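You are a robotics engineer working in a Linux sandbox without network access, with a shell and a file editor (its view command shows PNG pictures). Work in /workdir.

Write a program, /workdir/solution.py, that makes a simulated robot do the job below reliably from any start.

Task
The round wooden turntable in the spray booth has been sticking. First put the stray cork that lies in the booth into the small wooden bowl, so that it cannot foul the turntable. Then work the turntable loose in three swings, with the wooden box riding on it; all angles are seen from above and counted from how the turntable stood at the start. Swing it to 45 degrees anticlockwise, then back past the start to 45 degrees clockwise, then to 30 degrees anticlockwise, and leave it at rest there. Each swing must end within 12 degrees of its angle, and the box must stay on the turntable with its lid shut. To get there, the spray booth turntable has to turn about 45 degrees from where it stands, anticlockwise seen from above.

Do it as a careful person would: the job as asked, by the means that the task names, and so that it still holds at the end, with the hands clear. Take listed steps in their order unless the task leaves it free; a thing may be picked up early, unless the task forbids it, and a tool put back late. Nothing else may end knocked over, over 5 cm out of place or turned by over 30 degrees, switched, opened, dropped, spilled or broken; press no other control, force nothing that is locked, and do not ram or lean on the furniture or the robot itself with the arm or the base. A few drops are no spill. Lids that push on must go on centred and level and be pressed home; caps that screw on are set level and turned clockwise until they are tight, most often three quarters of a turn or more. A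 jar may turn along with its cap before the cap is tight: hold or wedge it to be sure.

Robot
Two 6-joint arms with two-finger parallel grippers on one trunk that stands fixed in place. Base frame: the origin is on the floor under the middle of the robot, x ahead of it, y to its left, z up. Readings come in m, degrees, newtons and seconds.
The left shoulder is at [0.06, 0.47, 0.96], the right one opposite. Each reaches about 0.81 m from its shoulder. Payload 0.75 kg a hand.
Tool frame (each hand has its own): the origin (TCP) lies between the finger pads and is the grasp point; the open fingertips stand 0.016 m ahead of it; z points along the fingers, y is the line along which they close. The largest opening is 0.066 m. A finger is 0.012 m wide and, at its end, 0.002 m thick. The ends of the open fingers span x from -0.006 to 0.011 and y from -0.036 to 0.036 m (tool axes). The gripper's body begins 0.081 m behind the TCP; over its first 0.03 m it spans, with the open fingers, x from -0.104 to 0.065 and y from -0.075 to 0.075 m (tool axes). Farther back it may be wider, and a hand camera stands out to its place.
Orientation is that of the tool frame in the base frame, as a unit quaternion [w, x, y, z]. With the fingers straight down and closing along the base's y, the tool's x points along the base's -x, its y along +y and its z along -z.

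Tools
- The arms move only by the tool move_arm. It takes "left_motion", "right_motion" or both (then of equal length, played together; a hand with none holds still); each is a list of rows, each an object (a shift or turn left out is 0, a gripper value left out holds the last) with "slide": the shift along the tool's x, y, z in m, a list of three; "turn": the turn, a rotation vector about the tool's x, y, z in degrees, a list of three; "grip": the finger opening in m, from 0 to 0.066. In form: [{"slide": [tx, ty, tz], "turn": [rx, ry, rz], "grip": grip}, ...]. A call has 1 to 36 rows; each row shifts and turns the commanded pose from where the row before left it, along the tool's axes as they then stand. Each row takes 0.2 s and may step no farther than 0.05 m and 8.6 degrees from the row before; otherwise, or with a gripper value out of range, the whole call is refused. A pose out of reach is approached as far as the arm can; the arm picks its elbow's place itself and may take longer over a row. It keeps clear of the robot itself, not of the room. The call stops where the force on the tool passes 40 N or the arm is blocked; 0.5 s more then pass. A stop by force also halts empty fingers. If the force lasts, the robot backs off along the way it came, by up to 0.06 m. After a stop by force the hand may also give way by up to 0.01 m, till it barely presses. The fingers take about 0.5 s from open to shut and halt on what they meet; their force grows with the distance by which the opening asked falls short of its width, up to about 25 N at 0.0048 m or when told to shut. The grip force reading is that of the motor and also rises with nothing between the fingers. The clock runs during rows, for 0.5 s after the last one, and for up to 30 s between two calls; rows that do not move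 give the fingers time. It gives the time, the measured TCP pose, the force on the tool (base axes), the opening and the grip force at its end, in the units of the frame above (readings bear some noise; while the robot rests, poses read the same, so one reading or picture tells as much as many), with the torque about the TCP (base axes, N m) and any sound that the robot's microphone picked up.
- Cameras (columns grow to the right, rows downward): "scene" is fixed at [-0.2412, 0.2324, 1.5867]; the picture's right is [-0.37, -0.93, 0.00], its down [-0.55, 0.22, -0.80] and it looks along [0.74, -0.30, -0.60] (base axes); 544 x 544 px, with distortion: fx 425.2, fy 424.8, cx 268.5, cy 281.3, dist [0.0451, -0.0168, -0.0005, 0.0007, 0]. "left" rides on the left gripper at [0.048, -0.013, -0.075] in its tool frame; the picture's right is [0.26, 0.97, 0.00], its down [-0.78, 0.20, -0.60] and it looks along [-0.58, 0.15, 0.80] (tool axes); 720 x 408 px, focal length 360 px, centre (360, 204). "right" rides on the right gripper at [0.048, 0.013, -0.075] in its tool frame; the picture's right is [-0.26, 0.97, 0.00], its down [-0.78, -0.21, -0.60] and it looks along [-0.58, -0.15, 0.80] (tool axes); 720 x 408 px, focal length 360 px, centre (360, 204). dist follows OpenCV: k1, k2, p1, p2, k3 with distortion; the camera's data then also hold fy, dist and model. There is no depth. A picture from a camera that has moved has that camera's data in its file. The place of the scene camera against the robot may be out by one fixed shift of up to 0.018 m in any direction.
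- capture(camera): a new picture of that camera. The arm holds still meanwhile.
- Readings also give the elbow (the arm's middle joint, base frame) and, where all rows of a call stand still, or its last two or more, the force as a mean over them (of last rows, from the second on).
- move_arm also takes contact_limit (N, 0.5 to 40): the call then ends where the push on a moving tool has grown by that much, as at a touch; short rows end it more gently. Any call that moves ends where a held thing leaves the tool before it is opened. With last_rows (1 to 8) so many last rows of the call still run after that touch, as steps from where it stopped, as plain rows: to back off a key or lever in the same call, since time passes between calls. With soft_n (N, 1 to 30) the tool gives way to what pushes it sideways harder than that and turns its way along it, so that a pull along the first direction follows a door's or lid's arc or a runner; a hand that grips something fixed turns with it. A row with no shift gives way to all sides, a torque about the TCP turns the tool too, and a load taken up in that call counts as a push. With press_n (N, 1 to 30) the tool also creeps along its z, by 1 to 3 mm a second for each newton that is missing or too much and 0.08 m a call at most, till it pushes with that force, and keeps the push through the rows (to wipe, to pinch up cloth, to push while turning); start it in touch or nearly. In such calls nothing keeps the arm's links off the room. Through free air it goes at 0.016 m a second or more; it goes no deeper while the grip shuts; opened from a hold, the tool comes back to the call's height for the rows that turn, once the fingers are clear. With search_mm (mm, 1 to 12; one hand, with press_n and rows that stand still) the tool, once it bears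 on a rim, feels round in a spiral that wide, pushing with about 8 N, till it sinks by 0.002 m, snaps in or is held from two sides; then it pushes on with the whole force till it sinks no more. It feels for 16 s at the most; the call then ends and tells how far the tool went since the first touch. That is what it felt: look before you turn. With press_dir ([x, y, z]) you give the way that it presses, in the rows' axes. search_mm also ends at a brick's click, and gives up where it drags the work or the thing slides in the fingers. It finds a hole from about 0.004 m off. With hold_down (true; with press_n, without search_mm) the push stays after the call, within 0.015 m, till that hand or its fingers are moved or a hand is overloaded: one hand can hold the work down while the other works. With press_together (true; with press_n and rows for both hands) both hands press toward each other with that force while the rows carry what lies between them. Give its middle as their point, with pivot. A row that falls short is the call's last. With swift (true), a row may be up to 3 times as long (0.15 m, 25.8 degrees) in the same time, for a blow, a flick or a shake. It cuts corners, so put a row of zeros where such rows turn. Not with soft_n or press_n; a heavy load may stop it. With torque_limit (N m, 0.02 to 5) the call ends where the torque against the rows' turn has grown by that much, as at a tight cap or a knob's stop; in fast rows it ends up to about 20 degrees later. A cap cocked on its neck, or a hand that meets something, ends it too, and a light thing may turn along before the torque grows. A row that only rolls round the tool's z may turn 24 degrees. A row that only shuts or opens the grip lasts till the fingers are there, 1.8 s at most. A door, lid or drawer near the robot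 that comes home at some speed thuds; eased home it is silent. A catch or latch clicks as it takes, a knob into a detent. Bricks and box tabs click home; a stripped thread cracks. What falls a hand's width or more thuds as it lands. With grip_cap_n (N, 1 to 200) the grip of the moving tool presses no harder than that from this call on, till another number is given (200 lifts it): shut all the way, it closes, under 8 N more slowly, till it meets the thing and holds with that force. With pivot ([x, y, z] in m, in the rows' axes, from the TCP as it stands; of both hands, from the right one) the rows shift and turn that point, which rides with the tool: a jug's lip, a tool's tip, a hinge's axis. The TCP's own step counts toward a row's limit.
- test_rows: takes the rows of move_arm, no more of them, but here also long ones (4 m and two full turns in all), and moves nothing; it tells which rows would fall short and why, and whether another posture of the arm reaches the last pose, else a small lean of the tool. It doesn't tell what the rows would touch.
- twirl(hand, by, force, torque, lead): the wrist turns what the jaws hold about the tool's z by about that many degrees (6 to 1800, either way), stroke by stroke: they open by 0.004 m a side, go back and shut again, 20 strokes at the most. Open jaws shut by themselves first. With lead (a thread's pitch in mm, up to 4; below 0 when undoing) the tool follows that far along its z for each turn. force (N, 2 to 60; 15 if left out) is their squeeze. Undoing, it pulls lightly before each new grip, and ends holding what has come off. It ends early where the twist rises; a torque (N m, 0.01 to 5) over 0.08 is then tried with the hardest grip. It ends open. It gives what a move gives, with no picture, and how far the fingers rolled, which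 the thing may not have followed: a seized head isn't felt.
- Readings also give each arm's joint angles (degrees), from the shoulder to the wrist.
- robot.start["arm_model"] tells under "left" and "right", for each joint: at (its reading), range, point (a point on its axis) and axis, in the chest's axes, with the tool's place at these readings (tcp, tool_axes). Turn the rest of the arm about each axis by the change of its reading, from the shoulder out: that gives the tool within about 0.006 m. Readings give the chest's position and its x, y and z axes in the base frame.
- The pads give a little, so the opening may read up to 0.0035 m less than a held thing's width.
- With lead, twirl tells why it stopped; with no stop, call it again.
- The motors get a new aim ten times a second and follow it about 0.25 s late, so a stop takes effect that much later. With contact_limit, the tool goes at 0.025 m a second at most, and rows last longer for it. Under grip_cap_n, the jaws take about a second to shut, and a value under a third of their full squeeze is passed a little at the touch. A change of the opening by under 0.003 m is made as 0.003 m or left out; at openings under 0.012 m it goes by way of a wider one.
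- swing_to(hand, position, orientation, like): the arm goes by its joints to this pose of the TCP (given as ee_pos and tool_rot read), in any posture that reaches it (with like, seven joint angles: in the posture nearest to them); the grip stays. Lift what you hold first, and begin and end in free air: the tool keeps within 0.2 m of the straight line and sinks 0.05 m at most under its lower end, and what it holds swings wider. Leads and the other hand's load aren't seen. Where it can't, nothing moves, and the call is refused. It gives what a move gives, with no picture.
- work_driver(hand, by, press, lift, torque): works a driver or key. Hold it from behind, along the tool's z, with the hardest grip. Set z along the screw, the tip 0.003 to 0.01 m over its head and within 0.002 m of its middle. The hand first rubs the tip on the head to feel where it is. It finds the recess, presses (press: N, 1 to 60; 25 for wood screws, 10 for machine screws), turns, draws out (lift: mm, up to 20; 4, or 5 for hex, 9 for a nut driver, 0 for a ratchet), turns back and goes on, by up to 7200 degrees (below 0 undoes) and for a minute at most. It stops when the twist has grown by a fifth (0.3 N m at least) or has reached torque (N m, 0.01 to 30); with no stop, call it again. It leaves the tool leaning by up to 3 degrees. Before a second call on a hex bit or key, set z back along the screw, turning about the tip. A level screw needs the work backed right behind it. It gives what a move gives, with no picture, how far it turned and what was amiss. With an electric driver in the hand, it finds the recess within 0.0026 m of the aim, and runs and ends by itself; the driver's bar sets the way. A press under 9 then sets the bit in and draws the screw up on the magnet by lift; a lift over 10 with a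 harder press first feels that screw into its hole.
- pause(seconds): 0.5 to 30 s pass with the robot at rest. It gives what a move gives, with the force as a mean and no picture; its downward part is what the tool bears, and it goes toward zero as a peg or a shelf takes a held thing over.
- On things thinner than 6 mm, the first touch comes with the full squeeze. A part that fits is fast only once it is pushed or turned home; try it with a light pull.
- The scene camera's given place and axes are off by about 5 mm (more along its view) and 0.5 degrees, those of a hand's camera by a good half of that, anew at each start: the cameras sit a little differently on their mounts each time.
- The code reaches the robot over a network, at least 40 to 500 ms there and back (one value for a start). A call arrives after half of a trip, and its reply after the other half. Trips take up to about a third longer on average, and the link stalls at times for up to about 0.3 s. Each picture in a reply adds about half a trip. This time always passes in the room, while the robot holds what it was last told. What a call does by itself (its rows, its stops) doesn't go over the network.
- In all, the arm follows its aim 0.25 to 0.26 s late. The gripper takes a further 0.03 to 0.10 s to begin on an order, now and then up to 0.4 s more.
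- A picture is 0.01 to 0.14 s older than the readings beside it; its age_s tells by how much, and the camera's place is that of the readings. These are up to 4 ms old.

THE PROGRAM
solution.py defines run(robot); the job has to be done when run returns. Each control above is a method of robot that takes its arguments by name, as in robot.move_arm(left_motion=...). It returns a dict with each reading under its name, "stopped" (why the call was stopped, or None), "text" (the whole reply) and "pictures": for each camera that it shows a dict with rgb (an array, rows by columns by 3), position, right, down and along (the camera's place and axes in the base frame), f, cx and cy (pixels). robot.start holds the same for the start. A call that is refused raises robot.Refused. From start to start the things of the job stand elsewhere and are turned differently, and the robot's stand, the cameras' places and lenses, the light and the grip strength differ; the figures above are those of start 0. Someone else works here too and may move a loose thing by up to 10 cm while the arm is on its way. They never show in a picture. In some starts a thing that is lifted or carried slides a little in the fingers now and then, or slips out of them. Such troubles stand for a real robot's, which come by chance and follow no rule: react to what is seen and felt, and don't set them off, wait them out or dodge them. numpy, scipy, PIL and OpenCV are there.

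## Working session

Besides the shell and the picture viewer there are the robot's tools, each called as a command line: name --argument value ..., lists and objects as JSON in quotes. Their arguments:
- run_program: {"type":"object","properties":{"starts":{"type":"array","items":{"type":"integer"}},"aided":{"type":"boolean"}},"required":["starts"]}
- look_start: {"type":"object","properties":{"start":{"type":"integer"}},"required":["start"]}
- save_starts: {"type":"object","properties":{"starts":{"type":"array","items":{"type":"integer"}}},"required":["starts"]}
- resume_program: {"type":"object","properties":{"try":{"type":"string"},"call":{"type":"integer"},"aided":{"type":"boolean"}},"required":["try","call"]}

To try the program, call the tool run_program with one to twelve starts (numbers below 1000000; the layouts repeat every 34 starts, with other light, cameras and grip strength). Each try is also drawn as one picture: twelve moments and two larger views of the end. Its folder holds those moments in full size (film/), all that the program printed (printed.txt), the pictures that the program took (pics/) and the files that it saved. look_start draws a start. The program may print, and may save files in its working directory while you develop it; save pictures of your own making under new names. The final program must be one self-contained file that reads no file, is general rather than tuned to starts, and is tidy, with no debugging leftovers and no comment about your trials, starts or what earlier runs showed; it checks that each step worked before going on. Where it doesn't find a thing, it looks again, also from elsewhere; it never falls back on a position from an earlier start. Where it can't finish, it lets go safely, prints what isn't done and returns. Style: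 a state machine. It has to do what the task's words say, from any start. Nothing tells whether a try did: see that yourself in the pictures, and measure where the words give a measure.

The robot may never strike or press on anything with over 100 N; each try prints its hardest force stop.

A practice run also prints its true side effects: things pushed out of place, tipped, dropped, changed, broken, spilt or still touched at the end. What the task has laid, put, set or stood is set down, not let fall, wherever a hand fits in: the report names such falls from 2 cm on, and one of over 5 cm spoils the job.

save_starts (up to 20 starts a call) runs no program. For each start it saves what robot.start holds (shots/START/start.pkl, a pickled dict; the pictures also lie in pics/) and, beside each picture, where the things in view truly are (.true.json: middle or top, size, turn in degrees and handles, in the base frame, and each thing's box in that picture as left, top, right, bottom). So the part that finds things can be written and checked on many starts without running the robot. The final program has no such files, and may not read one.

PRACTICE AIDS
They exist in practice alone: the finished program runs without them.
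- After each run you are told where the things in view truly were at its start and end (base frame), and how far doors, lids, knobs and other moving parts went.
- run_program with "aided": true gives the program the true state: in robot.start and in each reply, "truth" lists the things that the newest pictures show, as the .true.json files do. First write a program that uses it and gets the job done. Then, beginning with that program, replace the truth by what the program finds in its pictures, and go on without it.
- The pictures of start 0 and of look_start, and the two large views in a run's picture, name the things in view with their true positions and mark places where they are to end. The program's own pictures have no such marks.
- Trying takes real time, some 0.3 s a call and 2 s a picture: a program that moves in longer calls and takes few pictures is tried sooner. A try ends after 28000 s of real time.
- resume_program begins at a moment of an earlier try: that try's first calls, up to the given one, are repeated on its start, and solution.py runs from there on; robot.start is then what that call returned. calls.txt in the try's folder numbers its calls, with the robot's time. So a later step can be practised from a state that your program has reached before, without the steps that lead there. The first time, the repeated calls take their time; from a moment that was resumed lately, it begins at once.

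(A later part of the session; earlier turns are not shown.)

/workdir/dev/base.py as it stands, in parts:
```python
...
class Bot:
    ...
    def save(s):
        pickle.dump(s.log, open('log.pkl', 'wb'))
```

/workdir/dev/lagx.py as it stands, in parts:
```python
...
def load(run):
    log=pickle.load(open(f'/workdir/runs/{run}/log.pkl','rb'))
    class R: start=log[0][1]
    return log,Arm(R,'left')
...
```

View /tmp/v20422.png

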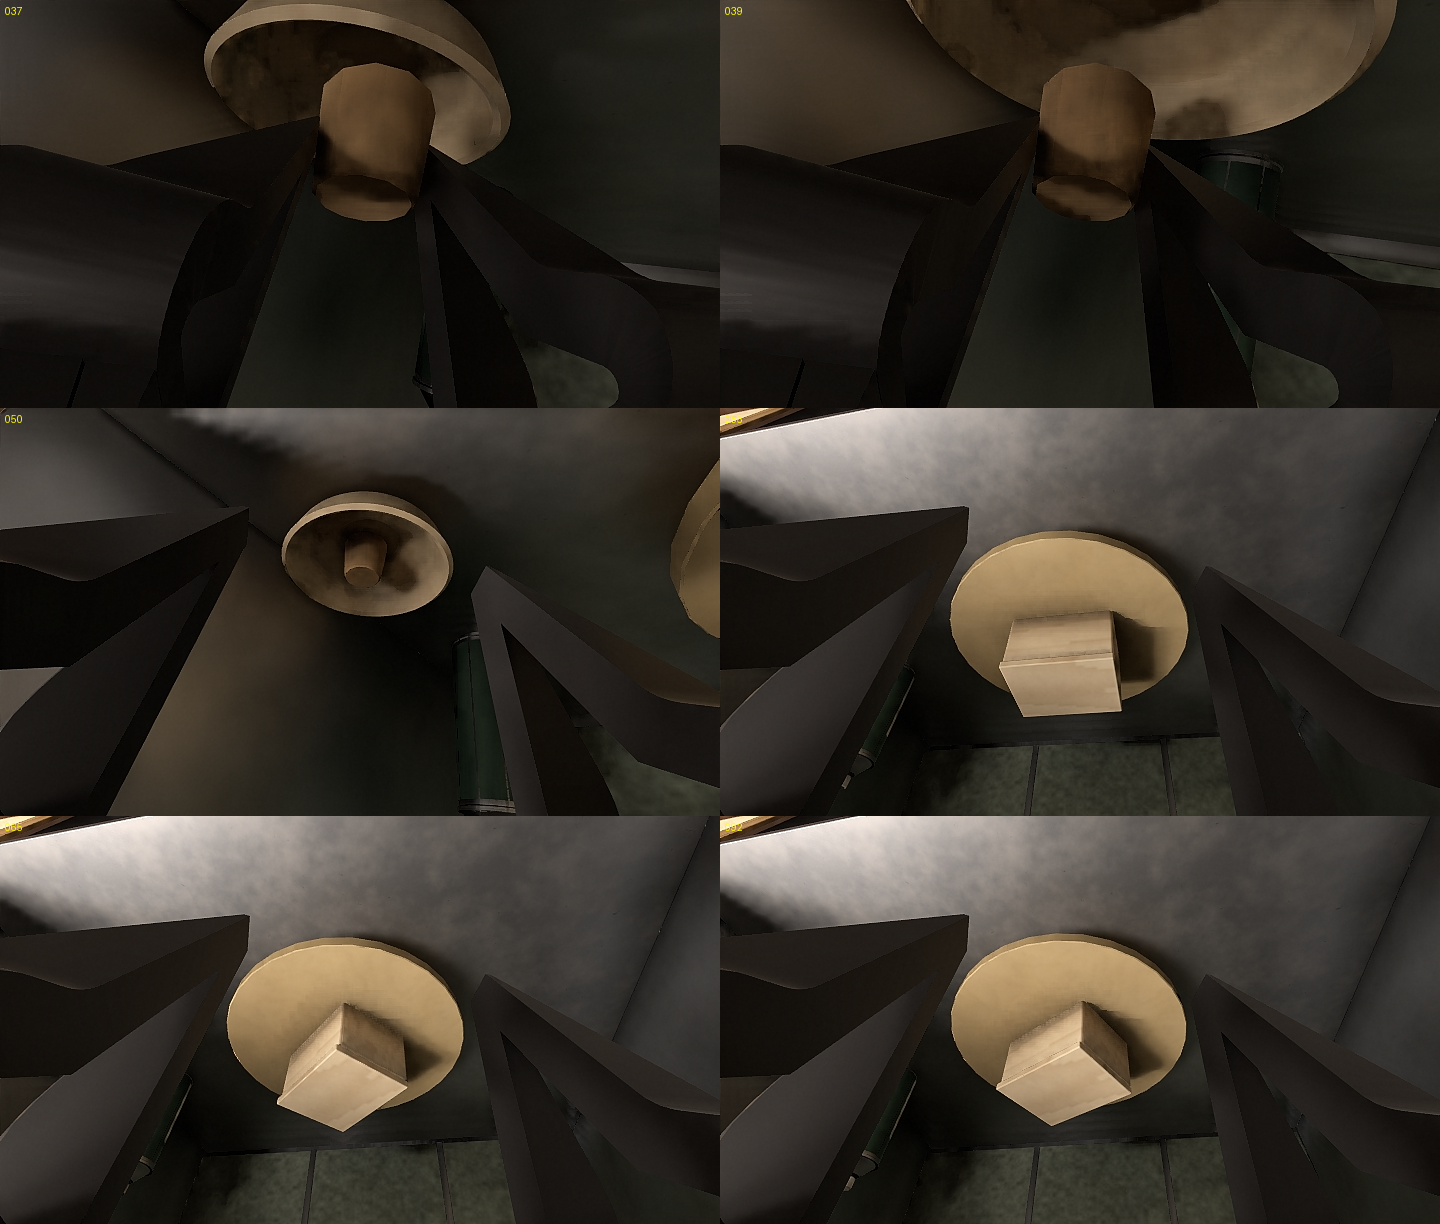

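run_program --starts '[20400,20402,20403,20404,20405,20406,20407,20408,20409,20410,20411]'

```text
start 20400: the program ran to its end; ended at 124 s after 75 calls; force stops 0; side effects: none; picture: runs/038_start20400/film.png
truly, at the start (base frame, m): bottle cork middle [0.418, 0.292, 0.887], turned -105.0 degrees; nut bowl middle [0.58, -0.005, 0.891], turned 166.0 degrees; spray booth turntable middle [0.64, 0.25, 0.906], turned to 0.0 degrees (shut 0.0, open 360.0); settled paint tin middle [0.42, -0.45, 0.927], turned -90.0 degrees; spray booth fan switch middle [0.331, -0.18, 1.156], turned to -0.0 degrees (shut 0.0, open 50.0); tin shaker door middle [0.629, -0.454, 1.101], turned to 0.0 degrees (shut 0.0, open 110.0); keepsake box lid middle [0.638, 0.25, 0.996], turned to -0.0 degrees (shut 0.0, open 100.0); tin shaker stop button middle [0.634, -0.472, 0.912], slid to -0.0 (shut 0.0, open 0.004); tin shaker start button middle [0.634, -0.428, 0.912], slid to -0.0 (shut 0.0, open 0.004); keepsake box middle [0.64, 0.25, 0.954], turned -90.0 degrees
truly, at the end (base frame, m): bottle cork middle [0.584, -0.006, 0.894], turned -122.0 degrees; nut bowl middle [0.58, -0.005, 0.891], turned 166.0 degrees; spray booth turntable middle [0.64, 0.25, 0.906], turned to 28.9 degrees (shut 0.0, open 360.0); settled paint tin middle [0.42, -0.45, 0.927], turned -90.0 degrees; spray booth fan switch middle [0.331, -0.18, 1.156], turned to -0.0 degrees (shut 0.0, open 50.0); tin shaker door middle [0.629, -0.454, 1.101], turned to 0.0 degrees (shut 0.0, open 110.0); keepsake box lid middle [0.638, 0.249, 0.996], turned to -0.0 degrees (shut 0.0, open 100.0); keepsake box middle [0.64, 0.25, 0.954], turned -61.0 degrees; tin shaker stop button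 middle [0.634, -0.472, 0.912], slid to -0.0 (shut 0.0, open 0.004); tin shaker start button middle [0.634, -0.428, 0.912], slid to -0.0 (shut 0.0, open 0.004)
truly, parts that move: spray booth turntable turns from 0 (shut) to 360 (open) degrees: 0 at the start, -45.8 to 47.6 on the way, 28.9 at the end; spray booth fan switch turns from 0 (shut) to 50 (open) degrees: -0 at the start, -0 to -0 on the way, -0 at the end; tin shaker door turns from 0 (shut) to 110 (open) degrees: 0 at the start, 0 to 0 on the way, 0 at the end; keepsake box lid turns from 0 (shut) to 100 (open) degrees: -0 at the start, -0 to -0 on the way, -0 at the end; tin shaker stop button slides from 0 (shut) to 4 (open) mm: -0 at the start, -0 to -0 on the way, -0 at the end; tin shaker start button slides from 0 (shut) to 4 (open) mm: -0 at the start, -0 to -0 on the way, -0 at the end; lacquer spray can button slides from 0 (shut) to 3 (open) mm: -0 at the start, -0 to -0 on the way, -0 at the end
The swing to 45 degrees ended at 46.
The swing to -45 degrees ended at -42.
The swing to 30 degrees ended at 30.
Done: the cork is in the bowl and the turntable has made its three swings.

start 20402: the program ran to its end; ended at 142 s after 73 calls; force stops 0; side effects: none; picture: runs/038_start20402/film.png
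truly, at the start (base frame, m): bottle cork middle [0.58, 0.046, 0.887], turned -115.0 degrees; nut bowl middle [0.577, -0.079, 0.891], turned -172.0 degrees; spray booth turntable middle [0.74, 0.25, 0.906], turned to 0.0 degrees (shut 0.0, open 360.0); settled paint tin middle [0.52, -0.45, 0.927], turned -90.0 degrees; resin inlay tile middle [0.53, -0.85, 0.888], turned -82.0 degrees; spray booth fan switch middle [0.431, -0.18, 1.156], turned to -0.0 degrees (shut 0.0, open 50.0); tin shaker door middle [0.729, -0.454, 1.101], turned to 0.0 degrees (shut 0.0, open 110.0); curing box door middle [0.729, -0.855, 1.066], turned to 0.0 degrees (shut 0.0, open 110.0); curing box start button middle [0.734, -0.828, 0.906], slid to -0.0 (shut 0.0, open 0.004); keepsake box lid middle [0.738, 0.25, 0.996], turned to -0.0 degrees (shut 0.0, open 100.0)
truly, at the end (base frame, m): bottle cork middle [0.585, -0.088, 0.894], turned -122.0 degrees; nut bowl middle [0.577, -0.079, 0.891], turned -172.0 degrees; spray booth turntable middle [0.74, 0.25, 0.906], turned to 28.3 degrees (shut 0.0, open 360.0); settled paint tin middle [0.52, -0.45, 0.927], turned -90.0 degrees; resin inlay tile middle [0.53, -0.85, 0.888], turned -82.0 degrees; keepsake box lid middle [0.738, 0.249, 0.996], turned to -0.0 degrees (shut 0.0, open 100.0); keepsake box middle [0.74, 0.25, 0.954], turned -62.0 degrees; tin shaker door middle [0.729, -0.454, 1.101], turned to 0.0 degrees (shut 0.0, open 110.0); curing box door middle [0.729, -0.855, 1.066], turned to 0.0 degrees (shut 0.0, open 110.0); curing box start button middle [0.734, -0.828, 0.906], slid to -0.0 (shut 0.0, open 0.004)
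truly, parts that move: spray booth turntable turns from 0 (shut) to 360 (open) degrees: 0 at the start, -47.1 to 45 on the way, 28.3 at the end; spray booth fan switch turns from 0 (shut) to 50 (open) degrees: -0 at the start, -0 to -0 on the way, -0 at the end; tin shaker door turns from 0 (shut) to 110 (open) degrees: 0 at the start, 0 to 0 on the way, 0 at the end; curing box door turns from 0 (shut) to 110 (open) degrees: 0 at the start, 0 to 0 on the way, 0 at the end; curing box start button slides from 0 (shut) to 4 (open) mm: -0 at the start, -0 to -0 on the way, -0 at the end; keepsake box lid turns from 0 (shut) to 100 (open) degrees: -0 at the start, -0 to -0 on the way, -0 at the end; lacquer spray can button slides from 0 (shut) to 3 (open) mm: -0 at the start, -0 to -0 on the way, -0 at the end
The swing to 45 degrees ended at 43.
The swing to -45 degrees ended at -44.
The swing to 30 degrees ended at 29.
Done: the cork is in the bowl and the turntable has made its three swings.

start 20403: the program ran to its end; ended at 155 s after 77 calls; force stops 0; side effects: none; picture: runs/038_start20403/film.png
truly, at the start (base frame, m): bottle cork middle [0.557, 0.156, 0.887], turned 141.0 degrees; nut bowl middle [0.628, 0.015, 0.891], turned -130.0 degrees; spray booth turntable middle [0.74, 0.25, 0.906], turned to 0.0 degrees (shut 0.0, open 360.0); spray booth fan switch middle [0.431, -0.18, 1.156], turned to -0.0 degrees (shut 0.0, open 50.0); drying rag middle [0.252, 0.61, 1.118], its own corners [[0.159, 0.601, 1.013], [0.343, 0.592, 1.031], [0.336, 0.626, 1.022], [0.15, 0.611, 1.04]], 14% lying open; keepsake box lid middle [0.738, 0.25, 0.996], turned to -0.0 degrees (shut 0.0, open 100.0); keepsake box middle [0.74, 0.25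, 0.954], turned -90.0 degrees
truly, at the end (base frame, m): bottle cork middle [0.63, 0.013, 0.894], turned 96.0 degrees; nut bowl middle [0.628, 0.015, 0.891], turned -130.0 degrees; spray booth turntable middle [0.74, 0.25, 0.906], turned to 29.0 degrees (shut 0.0, open 360.0); spray booth fan switch middle [0.431, -0.18, 1.156], turned to -0.0 degrees (shut 0.0, open 50.0); drying rag middle [0.252, 0.61, 1.118], its own corners [[0.159, 0.601, 1.013], [0.343, 0.592, 1.031], [0.336, 0.626, 1.022], [0.15, 0.611, 1.04]], 14% lying open; keepsake box lid middle [0.738, 0.249, 0.996], turned to -0.0 degrees (shut 0.0, open 100.0); keepsake box middle [0.74, 0.25, 0.954], turned -61.0 degrees; settled paint tin middle [0.52, -0.45, 0.927], turned -90.0 degrees
truly, parts that move: spray booth turntable turns from 0 (shut) to 360 (open) degrees: 0 at the start, -47.1 to 44.4 on the way, 29 at the end; spray booth fan switch turns from 0 (shut) to 50 (open) degrees: -0 at the start, -0 to -0 on the way, -0 at the end; keepsake box lid turns from 0 (shut) to 100 (open) degrees: -0 at the start, -0 to -0 on the way, -0 at the end; lacquer spray can button slides from 0 (shut) to 3 (open) mm: -0 at the start, -0 to -0 on the way, -0 at the end
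The swing to 45 degrees ended at 44.
The swing to -45 degrees ended at -45.
The swing to 30 degrees ended at 30.
Done: the cork is in the bowl and the turntable has made its three swings.

start 20404: the program ran to its end; ended at 117 s after 73 calls; force stops 0; side effects: none; picture: runs/038_start20404/film.png
truly, at the start (base frame, m): bottle cork middle [0.39, 0.247, 0.887], turned 69.0 degrees; nut bowl middle [0.586, 0.028, 0.891], turned 48.0 degrees; spray booth turntable middle [0.64, 0.25, 0.906], turned to 0.0 degrees (shut 0.0, open 360.0); settled paint tin middle [0.42, -0.45, 0.927], turned -90.0 degrees; spray booth fan switch middle [0.331, -0.18, 1.156], turned to -0.0 degrees (shut 0.0, open 50.0); keepsake box lid middle [0.638, 0.25, 0.996], turned to -0.0 degrees (shut 0.0, open 100.0); tin shaker door middle [0.629, -0.454, 1.101], turned to 0.0 degrees (shut 0.0, open 110.0); keepsake box middle [0.64, 0.25, 0.954], turned -90.0 degrees; tin shaker stop button middle [0.634, -0.472, 0.912], slid to -0.0 (shut 0.0, open 0.004); tin shaker start button middle [0.634, -0.428, 0.912], slid to -0.0 (shut 0.0, open 0.004)
truly, at the end (base frame, m): bottle cork middle [0.589, 0.027, 0.894], turned 66.0 degrees; nut bowl middle [0.586, 0.028, 0.891], turned 48.0 degrees; spray booth turntable middle [0.64, 0.25, 0.906], turned to 26.1 degrees (shut 0.0, open 360.0); settled paint tin middle [0.42, -0.45, 0.927], turned -90.0 degrees; spray booth fan switch middle [0.331, -0.18, 1.156], turned to -0.0 degrees (shut 0.0, open 50.0); tin shaker door middle [0.629, -0.454, 1.101], turned to 0.0 degrees (shut 0.0, open 110.0); keepsake box lid middle [0.638, 0.249, 0.996], turned to -0.0 degrees (shut 0.0, open 100.0); keepsake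 box middle [0.64, 0.25, 0.954], turned -64.0 degrees; tin shaker stop button middle [0.634, -0.472, 0.912], slid to -0.0 (shut 0.0, open 0.004); tin shaker start button middle [0.634, -0.428, 0.912], slid to -0.0 (shut 0.0, open 0.004)
truly, parts that move: spray booth turntable turns from 0 (shut) to 360 (open) degrees: 0 at the start, -45.4 to 43.4 on the way, 26.1 at the end; spray booth fan switch turns from 0 (shut) to 50 (open) degrees: -0 at the start, -0 to -0 on the way, -0 at the end; keepsake box lid turns from 0 (shut) to 100 (open) degrees: -0 at the start, -0 to -0 on the way, -0 at the end; tin shaker door turns from 0 (shut) to 110 (open) degrees: 0 at the start, 0 to 0 on the way, 0 at the end; tin shaker stop button slides from 0 (shut) to 4 (open) mm: -0 at the start, -0 to -0 on the way, -0 at the end; tin shaker start button slides from 0 (shut) to 4 (open) mm: -0 at the start, -0 to -0 on the way, -0 at the end; lacquer spray can button slides from 0 (shut) to 3 (open) mm: -0 at the start, -0 to -0 on the way, -0 at the end
The swing to 45 degrees ended at 44.
The swing to -45 degrees ended at -42.
The swing to 30 degrees ended at 29.
Done: the cork is in the bowl and the turntable has made its three swings.

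start 20405: the program ran to its end; ended at 121 s after 75 calls; force stops 0; side effects: none; picture: runs/038_start20405/film.png
truly, at the start (base frame, m): bottle cork middle [0.375, 0.027, 0.887], turned -123.0 degrees; nut bowl middle [0.607, -0.007, 0.891], turned -56.0 degrees; spray booth turntable middle [0.59, 0.3, 0.906], turned to 0.0 degrees (shut 0.0, open 360.0); settled paint tin middle [0.37, -0.4, 0.927], turned -90.0 degrees; tin shaker door middle [0.579, -0.404, 1.101], turned to 0.0 degrees (shut 0.0, open 110.0); keepsake box lid middle [0.588, 0.3, 0.996], turned to -0.0 degrees (shut 0.0, open 100.0); spray booth fan switch middle [0.281, -0.13, 1.156], turned to -0.0 degrees (shut 0.0, open 50.0); keepsake box middle [0.59, 0.3, 0.954], turned -90.0 degrees; tin shaker stop button middle [0.584, -0.422, 0.912], slid to -0.0 (shut 0.0, open 0.004); tin shaker start button middle [0.584, -0.378, 0.912], slid to -0.0 (shut 0.0, open 0.004); resin inlay tile middle [0.38, -0.8, 0.888], turned -82.0 degrees; curing box door middle [0.579, -0.805, 1.066], turned to 0.0 degrees (shut 0.0, open 110.0)
truly, at the end (base frame, m): bottle cork middle [0.622, -0.013, 0.894], turned -104.0 degrees; nut bowl middle [0.607, -0.007, 0.891], turned -56.0 degrees; spray booth turntable middle [0.59, 0.3, 0.906], turned to 30.2 degrees (shut 0.0, open 360.0); settled paint tin middle [0.37, -0.4, 0.927], turned -90.0 degrees; tin shaker door middle [0.579, -0.404, 1.101], turned to 0.0 degrees (shut 0.0, open 110.0); spray booth fan switch middle [0.281, -0.13, 1.156], turned to -0.0 degrees (shut 0.0, open 50.0); keepsake box lid middle [0.588, 0.299, 0.996], turned to -0.0 degrees (shut 0.0, open 100.0); tin shaker stop button middle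 [0.584, -0.422, 0.912], slid to -0.0 (shut 0.0, open 0.004); keepsake box middle [0.59, 0.3, 0.954], turned -60.0 degrees; tin shaker start button middle [0.584, -0.378, 0.912], slid to -0.0 (shut 0.0, open 0.004); resin inlay tile middle [0.38, -0.8, 0.888], turned -82.0 degrees; curing box door middle [0.579, -0.805, 1.066], turned to 0.0 degrees (shut 0.0, open 110.0)
truly, parts that move: spray booth turntable turns from 0 (shut) to 360 (open) degrees: 0 at the start, -44.8 to 45.7 on the way, 30.2 at the end; tin shaker door turns from 0 (shut) to 110 (open) degrees: 0 at the start, 0 to 0 on the way, 0 at the end; keepsake box lid turns from 0 (shut) to 100 (open) degrees: -0 at the start, -0 to -0 on the way, -0 at the end; spray booth fan switch turns from 0 (shut) to 50 (open) degrees: -0 at the start, -0 to -0 on the way, -0 at the end; tin shaker stop button slides from 0 (shut) to 4 (open) mm: -0 at the start, -0 to -0 on the way, -0 at the end; tin shaker start button slides from 0 (shut) to 4 (open) mm: -0 at the start, -0 to -0 on the way, -0 at the end; curing box door turns from 0 (shut) to 110 (open) degrees: 0 at the start, 0 to 0 on the way, 0 at the end; lacquer spray can button slides from 0 (shut) to 3 (open) mm: -0 at the start, -0 to -0 on the way, -0 at the end
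The swing to 45 degrees ended at 44.
The swing to -45 degrees ended at -44.
The swing to 30 degrees ended at 31.
Done: the cork is in the bowl and the turntable has made its three swings.

start 20406: the program ran to its end; ended at 123 s after 73 calls; force stops 0; side effects: none; picture: runs/038_start20406/film.png
truly, at the start (base frame, m): bottle cork middle [0.53, 0.06, 0.887], turned 91.0 degrees; nut bowl middle [0.585, -0.048, 0.891], turned -20.0 degrees; spray booth turntable middle [0.64, 0.25, 0.906], turned to 0.0 degrees (shut 0.0, open 360.0); settled paint tin middle [0.42, -0.45, 0.927], turned -90.0 degrees; spray booth fan switch middle [0.331, -0.18, 1.156], turned to -0.0 degrees (shut 0.0, open 50.0); tin shaker door middle [0.629, -0.454, 1.101], turned to 0.0 degrees (shut 0.0, open 110.0); keepsake box lid middle [0.638, 0.25, 0.996], turned to -0.0 degrees (shut 0.0, open 100.0); keepsake box middle [0.64, 0.25, 0.954], turned -90.0 degrees; tin shaker stop button middle [0.634, -0.472, 0.912], slid to -0.0 (shut 0.0, open 0.004); tin shaker start button middle [0.634, -0.428, 0.912], slid to -0.0 (shut 0.0, open 0.004)
truly, at the end (base frame, m): bottle cork middle [0.592, -0.048, 0.894], turned 53.0 degrees; nut bowl middle [0.585, -0.048, 0.891], turned -20.0 degrees; spray booth turntable middle [0.64, 0.25, 0.906], turned to 30.1 degrees (shut 0.0, open 360.0); settled paint tin middle [0.42, -0.45, 0.927], turned -90.0 degrees; spray booth fan switch middle [0.331, -0.18, 1.156], turned to -0.0 degrees (shut 0.0, open 50.0); tin shaker door middle [0.629, -0.454, 1.101], turned to 0.0 degrees (shut 0.0, open 110.0); keepsake box lid middle [0.638, 0.249, 0.996], turned to -0.0 degrees (shut 0.0, open 100.0);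 keepsake box middle [0.64, 0.25, 0.954], turned -60.0 degrees; tin shaker stop button middle [0.634, -0.472, 0.912], slid to -0.0 (shut 0.0, open 0.004); tin shaker start button middle [0.634, -0.428, 0.912], slid to -0.0 (shut 0.0, open 0.004)
truly, parts that move: spray booth turntable turns from 0 (shut) to 360 (open) degrees: 0 at the start, -46.2 to 47.3 on the way, 30.1 at the end; spray booth fan switch turns from 0 (shut) to 50 (open) degrees: -0 at the start, -0 to -0 on the way, -0 at the end; tin shaker door turns from 0 (shut) to 110 (open) degrees: 0 at the start, 0 to 0 on the way, 0 at the end; keepsake box lid turns from 0 (shut) to 100 (open) degrees: -0 at the start, -0 to -0 on the way, -0 at the end; tin shaker stop button slides from 0 (shut) to 4 (open) mm: -0 at the start, -0 to -0 on the way, -0 at the end; tin shaker start button slides from 0 (shut) to 4 (open) mm: -0 at the start, -0 to -0 on the way, -0 at the end; lacquer spray can button slides from 0 (shut) to 3 (open) mm: -0 at the start, -0 to -0 on the way, -0 at the end
The swing to 45 degrees ended at 46.
The swing to -45 degrees ended at -43.
The swing to 30 degrees ended at 31.
Done: the cork is in the bowl and the turntable has made its three swings.

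start 20407: the program ran to its end; ended at 126 s after 78 calls; force stops 0; side effects: none; picture: runs/038_start20407/film.png
truly, at the start (base frame, m): bottle cork middle [0.394, 0.094, 0.887], turned -70.0 degrees; nut bowl middle [0.542, -0.024, 0.891], turned -109.0 degrees; spray booth turntable middle [0.59, 0.3, 0.906], turned to 0.0 degrees (shut 0.0, open 360.0); settled paint tin middle [0.37, -0.4, 0.927], turned -90.0 degrees; tin shaker door middle [0.579, -0.404, 1.101], turned to 0.0 degrees (shut 0.0, open 110.0); spray booth fan switch middle [0.281, -0.13, 1.156], turned to -0.0 degrees (shut 0.0, open 50.0); keepsake box lid middle [0.588, 0.3, 0.996], turned to -0.0 degrees (shut 0.0, open 100.0); tin shaker stop button middle [0.584, -0.422, 0.912], slid to -0.0 (shut 0.0, open 0.004); keepsake box middle [0.59, 0.3, 0.954], turned -90.0 degrees; tin shaker start button middle [0.584, -0.378, 0.912], slid to -0.0 (shut 0.0, open 0.004); resin inlay tile middle [0.38, -0.8, 0.888], turned -82.0 degrees; curing box door middle [0.579, -0.805, 1.066], turned to 0.0 degrees (shut 0.0, open 110.0)
truly, at the end (base frame, m): bottle cork middle [0.543, -0.025, 0.894], turned -76.0 degrees; nut bowl middle [0.542, -0.024, 0.891], turned -109.0 degrees; spray booth turntable middle [0.59, 0.3, 0.906], turned to 28.9 degrees (shut 0.0, open 360.0); settled paint tin middle [0.37, -0.4, 0.927], turned -90.0 degrees; tin shaker door middle [0.579, -0.404, 1.101], turned to 0.0 degrees (shut 0.0, open 110.0); spray booth fan switch middle [0.281, -0.13, 1.156], turned to -0.0 degrees (shut 0.0, open 50.0); keepsake box lid middle [0.588, 0.299, 0.996], turned to -0.0 degrees (shut 0.0, open 100.0); tin shaker stop button middle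 [0.584, -0.422, 0.912], slid to -0.0 (shut 0.0, open 0.004); tin shaker start button middle [0.584, -0.378, 0.912], slid to -0.0 (shut 0.0, open 0.004); keepsake box middle [0.59, 0.3, 0.954], turned -61.0 degrees; resin inlay tile middle [0.38, -0.8, 0.888], turned -82.0 degrees; curing box door middle [0.579, -0.805, 1.066], turned to 0.0 degrees (shut 0.0, open 110.0)
truly, parts that move: spray booth turntable turns from 0 (shut) to 360 (open) degrees: 0 at the start, -45.9 to 47 on the way, 28.9 at the end; tin shaker door turns from 0 (shut) to 110 (open) degrees: 0 at the start, 0 to 0 on the way, 0 at the end; spray booth fan switch turns from 0 (shut) to 50 (open) degrees: -0 at the start, -0 to -0 on the way, -0 at the end; keepsake box lid turns from 0 (shut) to 100 (open) degrees: -0 at the start, -0 to -0 on the way, -0 at the end; tin shaker stop button slides from 0 (shut) to 4 (open) mm: -0 at the start, -0 to -0 on the way, -0 at the end; tin shaker start button slides from 0 (shut) to 4 (open) mm: -0 at the start, -0 to -0 on the way, -0 at the end; curing box door turns from 0 (shut) to 110 (open) degrees: 0 at the start, 0 to 0 on the way, 0 at the end; lacquer spray can button slides from 0 (shut) to 3 (open) mm: -0 at the start, -0 to -0 on the way, -0 at the end
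The swing to 45 degrees ended at 44.
The swing to -45 degrees ended at -44.
The swing to 30 degrees ended at 28.
Done: the cork is in the bowl and the turntable has made its three swings.

start 20408: the program ran to its end; ended at 132 s after 75 calls; force stops 0; side effects: none; picture: runs/038_start20408/film.png
truly, at the start (base frame, m): bottle cork middle [0.411, 0.32, 0.887], turned -120.0 degrees; nut bowl middle [0.575, 0.013, 0.891], turned -159.0 degrees; spray booth turntable middle [0.64, 0.25, 0.906], turned to 0.0 degrees (shut 0.0, open 360.0); settled paint tin middle [0.42, -0.45, 0.927], turned -90.0 degrees; spray booth fan switch middle [0.331, -0.18, 1.156], turned to -0.0 degrees (shut 0.0, open 50.0); keepsake box lid middle [0.638, 0.25, 0.996], turned to -0.0 degrees (shut 0.0, open 100.0); tin shaker door middle [0.629, -0.454, 1.101], turned to 0.0 degrees (shut 0.0, open 110.0); keepsake box middle [0.64, 0.25, 0.954], turned -90.0 degrees; tin shaker stop button middle [0.634, -0.472, 0.912], slid to -0.0 (shut 0.0, open 0.004); tin shaker start button middle [0.634, -0.428, 0.912], slid to -0.0 (shut 0.0, open 0.004)
truly, at the end (base frame, m): bottle cork middle [0.575, 0.015, 0.894], turned -138.0 degrees; nut bowl middle [0.575, 0.013, 0.891], turned -159.0 degrees; spray booth turntable middle [0.64, 0.25, 0.906], turned to 28.1 degrees (shut 0.0, open 360.0); settled paint tin middle [0.42, -0.45, 0.927], turned -90.0 degrees; spray booth fan switch middle [0.331, -0.18, 1.156], turned to -0.0 degrees (shut 0.0, open 50.0); tin shaker door middle [0.629, -0.454, 1.101], turned to 0.0 degrees (shut 0.0, open 110.0); keepsake box lid middle [0.638, 0.249, 0.996], turned to -0.0 degrees (shut 0.0, open 100.0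); keepsake box middle [0.64, 0.25, 0.954], turned -62.0 degrees; tin shaker stop button middle [0.634, -0.472, 0.912], slid to -0.0 (shut 0.0, open 0.004); tin shaker start button middle [0.634, -0.428, 0.912], slid to -0.0 (shut 0.0, open 0.004)
truly, parts that move: spray booth turntable turns from 0 (shut) to 360 (open) degrees: 0 at the start, -45.9 to 45.6 on the way, 28.1 at the end; spray booth fan switch turns from 0 (shut) to 50 (open) degrees: -0 at the start, -0 to -0 on the way, -0 at the end; keepsake box lid turns from 0 (shut) to 100 (open) degrees: -0 at the start, -0 to -0 on the way, -0 at the end; tin shaker door turns from 0 (shut) to 110 (open) degrees: 0 at the start, 0 to 0 on the way, 0 at the end; tin shaker stop button slides from 0 (shut) to 4 (open) mm: -0 at the start, -0 to -0 on the way, -0 at the end; tin shaker start button slides from 0 (shut) to 4 (open) mm: -0 at the start, -0 to -0 on the way, -0 at the end; lacquer spray can button slides from 0 (shut) to 3 (open) mm: -0 at the start, -0 to -0 on the way, -0 at the end
The swing to 45 degrees ended at 45.
The swing to -45 degrees ended at -42.
The swing to 30 degrees ended at 29.
Done: the cork is in the bowl and the turntable has made its three swings.

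start 20409: the program ran to its end; ended at 187 s after 110 calls; force stops 0; side effects: none; picture: runs/038_start20409/film.png
truly, at the start (base frame, m): bottle cork middle [0.501, 0.12, 0.887], turned 172.0 degrees; nut bowl middle [0.598, -0.016, 0.891], turned 81.0 degrees; spray booth turntable middle [0.64, 0.25, 0.906], turned to 0.0 degrees (shut 0.0, open 360.0); spray booth fan switch middle [0.331, -0.18, 1.156], turned to -0.0 degrees (shut 0.0, open 50.0); keepsake box lid middle [0.638, 0.25, 0.996], turned to -0.0 degrees (shut 0.0, open 100.0); keepsake box middle [0.64, 0.25, 0.954], turned -90.0 degrees
truly, at the end (base frame, m): bottle cork middle [0.608, -0.021, 0.894], turned 95.0 degrees; nut bowl middle [0.598, -0.016, 0.891], turned 81.0 degrees; spray booth turntable middle [0.64, 0.25, 0.906], turned to 30.8 degrees (shut 0.0, open 360.0); spray booth fan switch middle [0.331, -0.18, 1.156], turned to -0.0 degrees (shut 0.0, open 50.0); keepsake box lid middle [0.638, 0.249, 0.996], turned to -0.0 degrees (shut 0.0, open 100.0); settled paint tin middle [0.42, -0.45, 0.927], turned -90.0 degrees; keepsake box middle [0.64, 0.25, 0.954], turned -59.0 degrees
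truly, parts that move: spray booth turntable turns from 0 (shut) to 360 (open) degrees: 0 at the start, -49.5 to 43.7 on the way, 30.8 at the end; spray booth fan switch turns from 0 (shut) to 50 (open) degrees: -0 at the start, -0 to -0 on the way, -0 at the end; keepsake box lid turns from 0 (shut) to 100 (open) degrees: -0 at the start, -0 to -0 on the way, -0 at the end; lacquer spray can button slides from 0 (shut) to 3 (open) mm: -0 at the start, -0 to -0 on the way, -0 at the end
The cork does not show clearly in the bowl, but it was let go there and lies nowhere else.
The swing to 45 degrees ended at 42.
The swing to -45 degrees ended at -46.
The swing to 30 degrees ended at 31.
Done: the cork is in the bowl and the turntable has made its three swings.

start 20410: the program ran to its end; ended at 165 s after 92 calls; force stops 0; side effects: none; picture: runs/038_start20410/film.png
truly, at the start (base frame, m): bottle cork middle [0.384, 0.071, 0.887], turned 121.0 degrees; nut bowl middle [0.602, -0.015, 0.891], turned -62.0 degrees; spray booth turntable middle [0.59, 0.3, 0.906], turned to 0.0 degrees (shut 0.0, open 360.0); keepsake box lid middle [0.588, 0.3, 0.996], turned to -0.0 degrees (shut 0.0, open 100.0); settled paint tin middle [0.37, -0.4, 0.927], turned -90.0 degrees; keepsake box middle [0.59, 0.3, 0.954], turned -90.0 degrees; tin shaker door middle [0.579, -0.404, 1.101], turned to 0.0 degrees (shut 0.0, open 110.0); spray booth fan switch middle [0.281, -0.13, 1.156], turned to -0.0 degrees (shut 0.0, open 50.0); tin shaker stop button middle [0.584, -0.422, 0.912], slid to -0.0 (shut 0.0, open 0.004); tin shaker start button middle [0.584, -0.378, 0.912], slid to -0.0 (shut 0.0, open 0.004); resin inlay tile middle [0.38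, -0.8, 0.888], turned -82.0 degrees; curing box door middle [0.579, -0.805, 1.066], turned to 0.0 degrees (shut 0.0, open 110.0)
truly, at the end (base frame, m): bottle cork middle [0.607, -0.023, 0.894], turned 129.0 degrees; nut bowl middle [0.602, -0.015, 0.891], turned -62.0 degrees; spray booth turntable middle [0.59, 0.3, 0.906], turned to 29.8 degrees (shut 0.0, open 360.0); settled paint tin middle [0.37, -0.4, 0.927], turned -90.0 degrees; tin shaker door middle [0.579, -0.404, 1.101], turned to 0.0 degrees (shut 0.0, open 110.0); spray booth fan switch middle [0.281, -0.13, 1.156], turned to -0.0 degrees (shut 0.0, open 50.0); keepsake box lid middle [0.588, 0.299, 0.996], turned to -0.0 degrees (shut 0.0, open 100.0); tin shaker stop button middle [0.584, -0.422, 0.912], slid to -0.0 (shut 0.0, open 0.004); tin shaker start button middle [0.584, -0.378, 0.912], slid to -0.0 (shut 0.0, open 0.004); keepsake box middle [0.59, 0.3, 0.954], turned -60.0 degrees; resin inlay tile middle [0.38, -0.8, 0.888], turned -82.0 degrees; curing box door middle [0.579, -0.805, 1.066], turned to 0.0 degrees (shut 0.0, open 110.0)
truly, parts that move: spray booth turntable turns from 0 (shut) to 360 (open) degrees: 0 at the start, -51 to 43.7 on the way, 29.8 at the end; keepsake box lid turns from 0 (shut) to 100 (open) degrees: -0 at the start, -0 to -0 on the way, -0 at the end; tin shaker door turns from 0 (shut) to 110 (open) degrees: 0 at the start, 0 to 0 on the way, 0 at the end; spray booth fan switch turns from 0 (shut) to 50 (open) degrees: -0 at the start, -0 to -0 on the way, -0 at the end; tin shaker stop button slides from 0 (shut) to 4 (open) mm: -0 at the start, -0 to -0 on the way, -0 at the end; tin shaker start button slides from 0 (shut) to 4 (open)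 mm: -0 at the start, -0 to -0 on the way, -0 at the end; curing box door turns from 0 (shut) to 110 (open) degrees: 0 at the start, 0 to 0 on the way, 0 at the end; lacquer spray can button slides from 0 (shut) to 3 (open) mm: -0 at the start, -0 to -0 on the way, -0 at the end
The swing to 45 degrees ended at 42.
The swing to -45 degrees ended at -46.
The swing to 30 degrees ended at 30.
Done: the cork is in the bowl and the turntable has made its three swings.

start 20411: the program ran to its end; ended at 154 s after 89 calls; force stops 0; side effects: none; picture: runs/038_start20411/film.png
truly, at the start (base frame, m): bottle cork middle [0.623, -0.019, 0.887], turned -30.0 degrees; nut bowl middle [0.461, -0.068, 0.891], turned -136.0 degrees; spray booth turntable middle [0.64, 0.25, 0.906], turned to 0.0 degrees (shut 0.0, open 360.0); settled paint tin middle [0.42, -0.45, 0.927], turned -90.0 degrees; keepsake box lid middle [0.638, 0.25, 0.996], turned to -0.0 degrees (shut 0.0, open 100.0); resin inlay tile middle [0.43, -0.85, 0.888], turned -82.0 degrees; keepsake box middle [0.64, 0.25, 0.954], turned -90.0 degrees; tin shaker door middle [0.629, -0.454, 1.101], turned to 0.0 degrees (shut 0.0, open 110.0); curing box door middle [0.629, -0.855, 1.066], turned to 0.0 degrees (shut 0.0, open 110.0); curing box start button middle [0.634, -0.828, 0.906], slid to -0.0 (shut 0.0, open 0.004); tin shaker stop button middle [0.634, -0.472, 0.912], slid to -0.0 (shut 0.0, open 0.004); curing box stop button middle [0.634, -0.872, 0.906], slid to -0.0 (shut 0.0, open 0.004)
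truly, at the end (base frame, m): bottle cork middle [0.491, -0.033, 0.894], turned -50.0 degrees; nut bowl middle [0.494, -0.039, 0.891], turned -165.0 degrees; spray booth turntable middle [0.64, 0.25, 0.906], turned to 30.7 degrees (shut 0.0, open 360.0); settled paint tin middle [0.42, -0.45, 0.927], turned -90.0 degrees; resin inlay tile middle [0.43, -0.85, 0.888], turned -82.0 degrees; tin shaker door middle [0.629, -0.454, 1.101], turned to 0.0 degrees (shut 0.0, open 110.0); curing box door middle [0.629, -0.855, 1.066], turned to 0.0 degrees (shut 0.0, open 110.0); keepsake box lid middle [0.638, 0.249, 0.996], turned to -0.0 degrees (shut 0.0, open 100.0); curing box start button middle [0.634, -0.828, 0.906], slid to -0.0 (shut 0.0, open 0.004); tin shaker stop button middle [0.634, -0.472, 0.912], slid to -0.0 (shut 0.0, open 0.004); keepsake box middle [0.64, 0.25, 0.954], turned -59.0 degrees; curing box stop button middle [0.634, -0.872, 0.906], slid to -0.0 (shut 0.0, open 0.004)
truly, parts that move: spray booth turntable turns from 0 (shut) to 360 (open) degrees: 0 at the start, -47.4 to 47.5 on the way, 30.7 at the end; keepsake box lid turns from 0 (shut) to 100 (open) degrees: -0 at the start, -0 to -0 on the way, -0 at the end; tin shaker door turns from 0 (shut) to 110 (open) degrees: 0 at the start, 0 to 0 on the way, 0 at the end; curing box door turns from 0 (shut) to 110 (open) degrees: 0 at the start, 0 to 0 on the way, 0 at the end; curing box start button slides from 0 (shut) to 4 (open) mm: -0 at the start, -0 to -0 on the way, -0 at the end; tin shaker stop button slides from 0 (shut) to 4 (open) mm: -0 at the start, -0 to -0 on the way, -0 at the end; curing box stop button slides from 0 (shut) to 4 (open) mm: -0 at the start, -0 to -0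 on the way, -0 at the end; spray booth fan switch turns from 0 (shut) to 50 (open) degrees: -0 at the start, -0 to -0 on the way, -0 at the end
The swing to 45 degrees ended at 47.
The swing to -45 degrees ended at -45.
The swing to 30 degrees ended at 32.
Done: the cork is in the bowl and the turntable has made its three swings.
```

```bash
cd /workdir; ls runs/038_start20411/pics | grep png | tr '\n' ' '; echo; cat runs/038_start20411/calls.txt | tr '\n' ';' | cut -c1-2200; python3 - <<'E'
from PIL import Image, ImageDraw
import glob,os
fs=sorted(glob.glob('runs/038_start20411/pics/*_left.png'))
fs=fs[:20]
w,h=432,245
W=Image.new('RGB',(w*4,h*5))
for i,f in enumerate(fs):
    im=Image.open(f).convert('RGB').resize((w,h))
    im=im.point(lambda v:int(255*(v/255)**0.7))
    ImageDraw.Draw(im).text((5,5),os.path.basename(f),fill=(255,255,0))
    W.paste(im,((i%4)*w,(i//4)*h))
W.save('/tmp/v20411.png')
E
```

```text
000_left.png 000_right.png 000_scene.png 003_left.png 006_left.png 008_left.png 011_left.png 013_left.png 016_left.png 018_left.png 021_left.png 024_scene.png 025_left.png 027_scene.png 028_left.png 030_left.png 036_left.png 039_scene.png 040_left.png 042_scene.png 043_left.png 045_left.png 052_left.png 054_left.png 056_left.png 068_left.png 070_left.png 083_left.png 096_left.png 109_left.png 
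1 0.8 s move_arm;2 2.8 s move_arm;3 2.9 s capture;4 5.9 s move_arm;5 6.1 s capture;6 9.0 s move_arm;7 9.2 s capture;8 12.0 s move_arm;9 12.2 s capture;10 14.3 s move_arm;11 14.4 s capture;12 19.4 s move_arm;13 19.6 s capture;14 24.2 s move_arm;15 24.4 s capture;16 29.9 s move_arm;17 30.0 s capture;18 32.6 s move_arm;19 33.5 s move_arm;20 33.7 s capture;21 34.4 s capture;22 36.2 s move_arm;23 36.4 s capture;24 37.0 s capture;25 39.3 s move_arm;26 39.5 s capture;27 43.5 s move_arm;28 44.8 s move_arm;29 46.5 s move_arm;30 48.0 s move_arm;31 48.2 s capture;32 51.0 s move_arm;33 51.2 s capture;34 51.9 s capture;35 53.7 s move_arm;36 53.9 s capture;37 54.6 s capture;38 57.0 s move_arm;39 57.2 s capture;40 61.4 s move_arm;41 62.9 s move_arm;42 64.6 s move_arm;43 67.7 s move_arm;44 67.9 s capture;45 69.6 s move_arm;46 69.8 s capture;47 71.7 s move_arm;48 71.9 s capture;49 73.4 s move_arm;50 74.7 s move_arm;51 76.2 s move_arm;52 78.3 s move_arm;53 80.2 s move_arm;54 82.3 s move_arm;55 83.8 s move_arm;56 86.0 s move_arm;57 86.2 s capture;58 91.0 s move_arm;59 91.1 s capture;60 92.6 s move_arm;61 95.6 s move_arm;62 99.3 s move_arm;63 101.0 s move_arm;64 103.1 s move_arm;65 104.3 s move_arm;66 106.3 s move_arm;67 108.8 s move_arm;68 110.5 s move_arm;69 110.7 s capture;70 112.2 s move_arm;71 115.3 s move_arm;72 119.0 s move_arm;73 120.7 s move_arm;74 124.8 s move_arm;75 126.1 s move_arm;76 128.0 s move_arm;77 130.7 s move_arm;78 132.4 s move_arm;79 132.6 s capture;80 134.1 s move_arm;81 137.3 s move_arm;82 141.0 s move_arm;83 142.7 s move_arm;84 146.0 s move_arm;85 147.3 s move_arm;86 149.2 s move_arm;87 151.9 s move_arm;88 154.1 s move_arm;89 154.3 s capture;
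```

View /tmp/v20411.png

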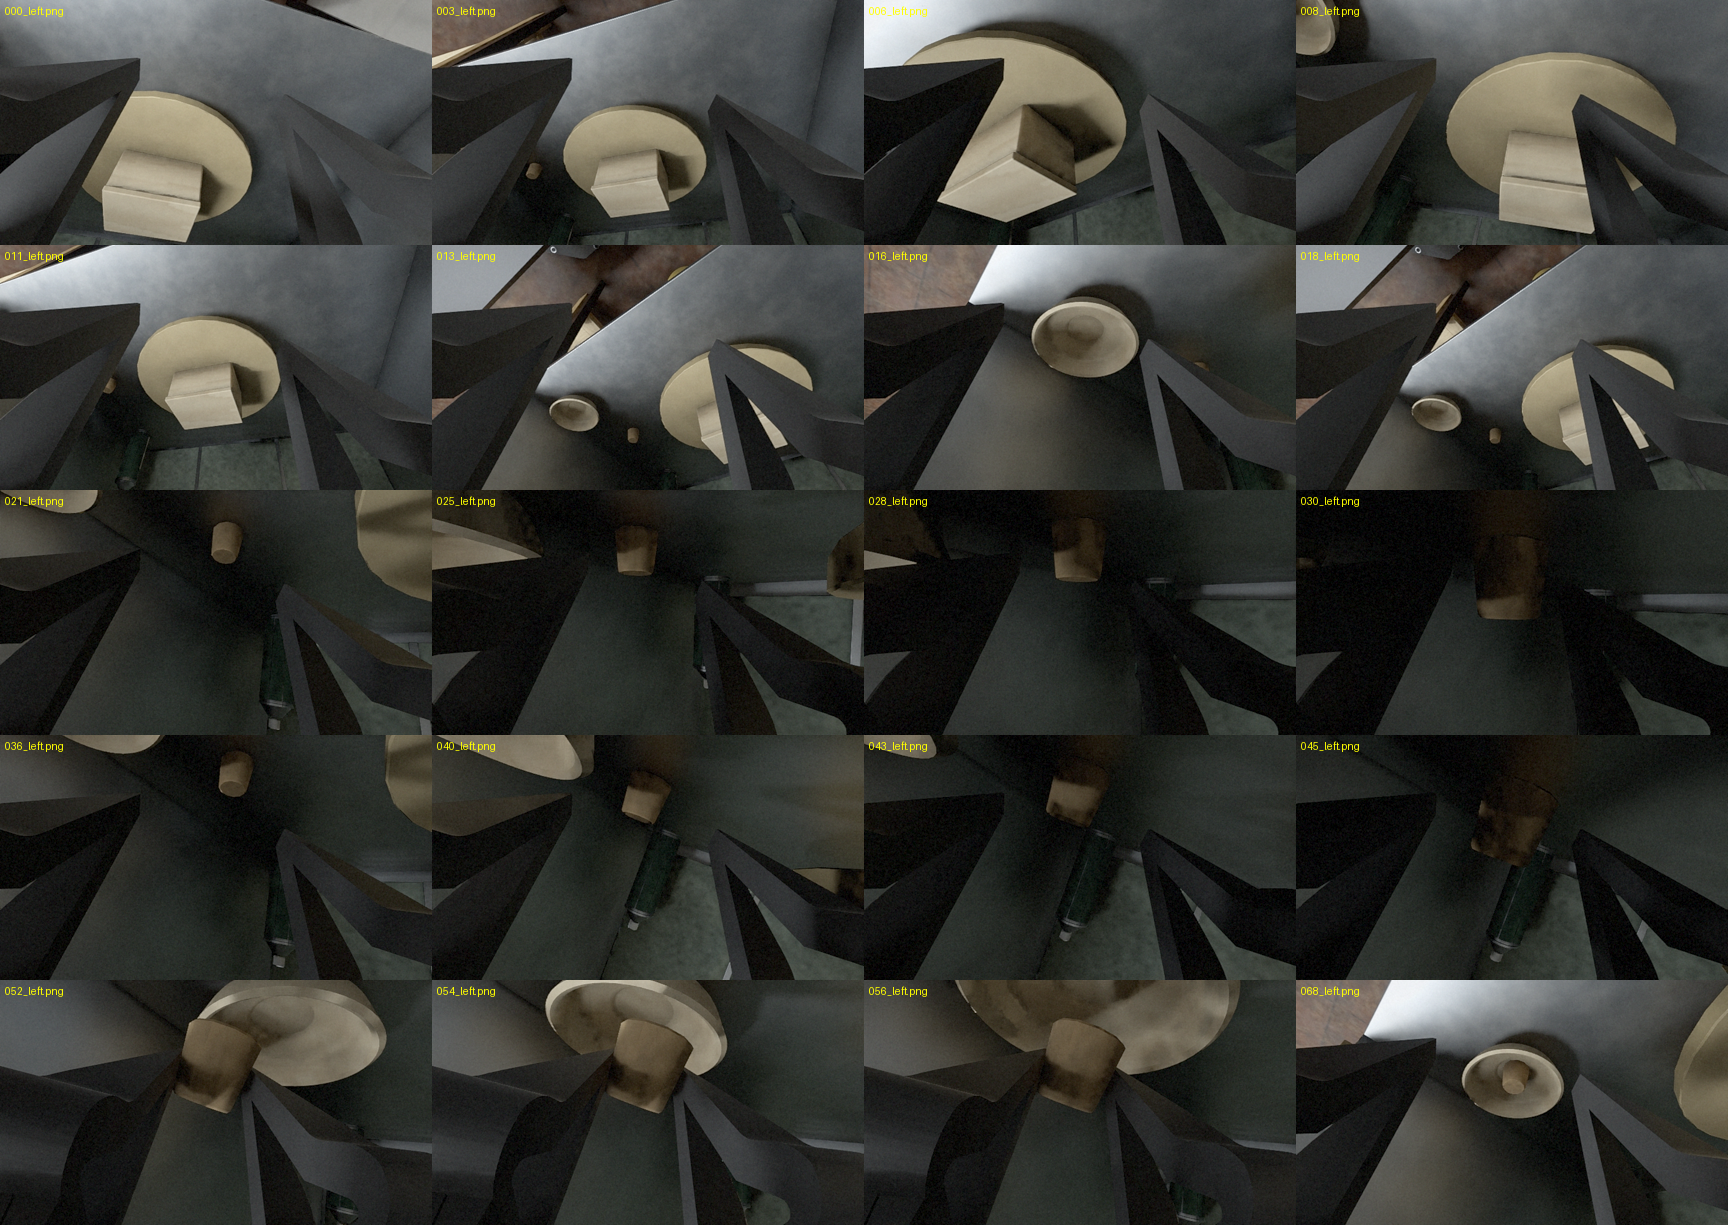

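```bash
cd /workdir; cat runs/038_start20411/pics/025_left.json | head -40; python3 - <<'E'
from PIL import Image, ImageDraw
import json, numpy as np
d='runs/038_start20411/pics/'
names=['018_left','021_left','025_left','028_left','030_left','036_left','024_scene','027_scene','039_scene']
W=Image.new('RGB',(720*3,544*3))
for i,n in enumerate(names):
    c=json.load(open(d+n+'.json'))
    im=Image.open(d+n+'.png').convert('RGB').point(lambda v:int(255*(v/255)**0.55))
    dr=ImageDraw.Draw(im)
    P=np.array(c['position']);R=np.array([c['right'],c['down'],c['along']])
    for (x,y),col in (((0.461,-0.068),(255,0,0)),((0.494,-0.039),(0,255,0))):
        a=np.linspace(0,2*np.pi,120)
        pts=np.c_[x+0.05*np.cos(a),y+0.05*np.sin(a),np.full(120,0.911)]
        q=(pts-P)@R.T
        ok=q[:,2]>0.01
        u=c['cx']+c['f']*q[:,0]/q[:,2];v=c['cy']+c['f']*q[:,1]/q[:,2]
        for uu,vv,o in zip(u,v,ok):
            if o and abs(uu)<3000 and abs(vv)<3000: dr.ellipse([uu-1,vv-1,uu+1,vv+1],fill=col)
    dr.text((5,5),n+' cam '+str(np.round(P,3)),fill=(255,255,0))
    W.paste(im,((i%3)*720,(i//3)*430))
W.crop((0,0,2160,430*2+544)).resize((1728,1123)).save('/tmp/v20411b.png')
E
```

```text
{"position": [0.5052, 0.092, 0.9244], "right": [0.6536, 0.7568, 0.0006], "down": [-0.0072, 0.0054, 1.0], "along": [0.7568, -0.6535, 0.009], "f": 360.3, "cx": 360.0, "cy": 204.0, "age_s": 0.109}
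```

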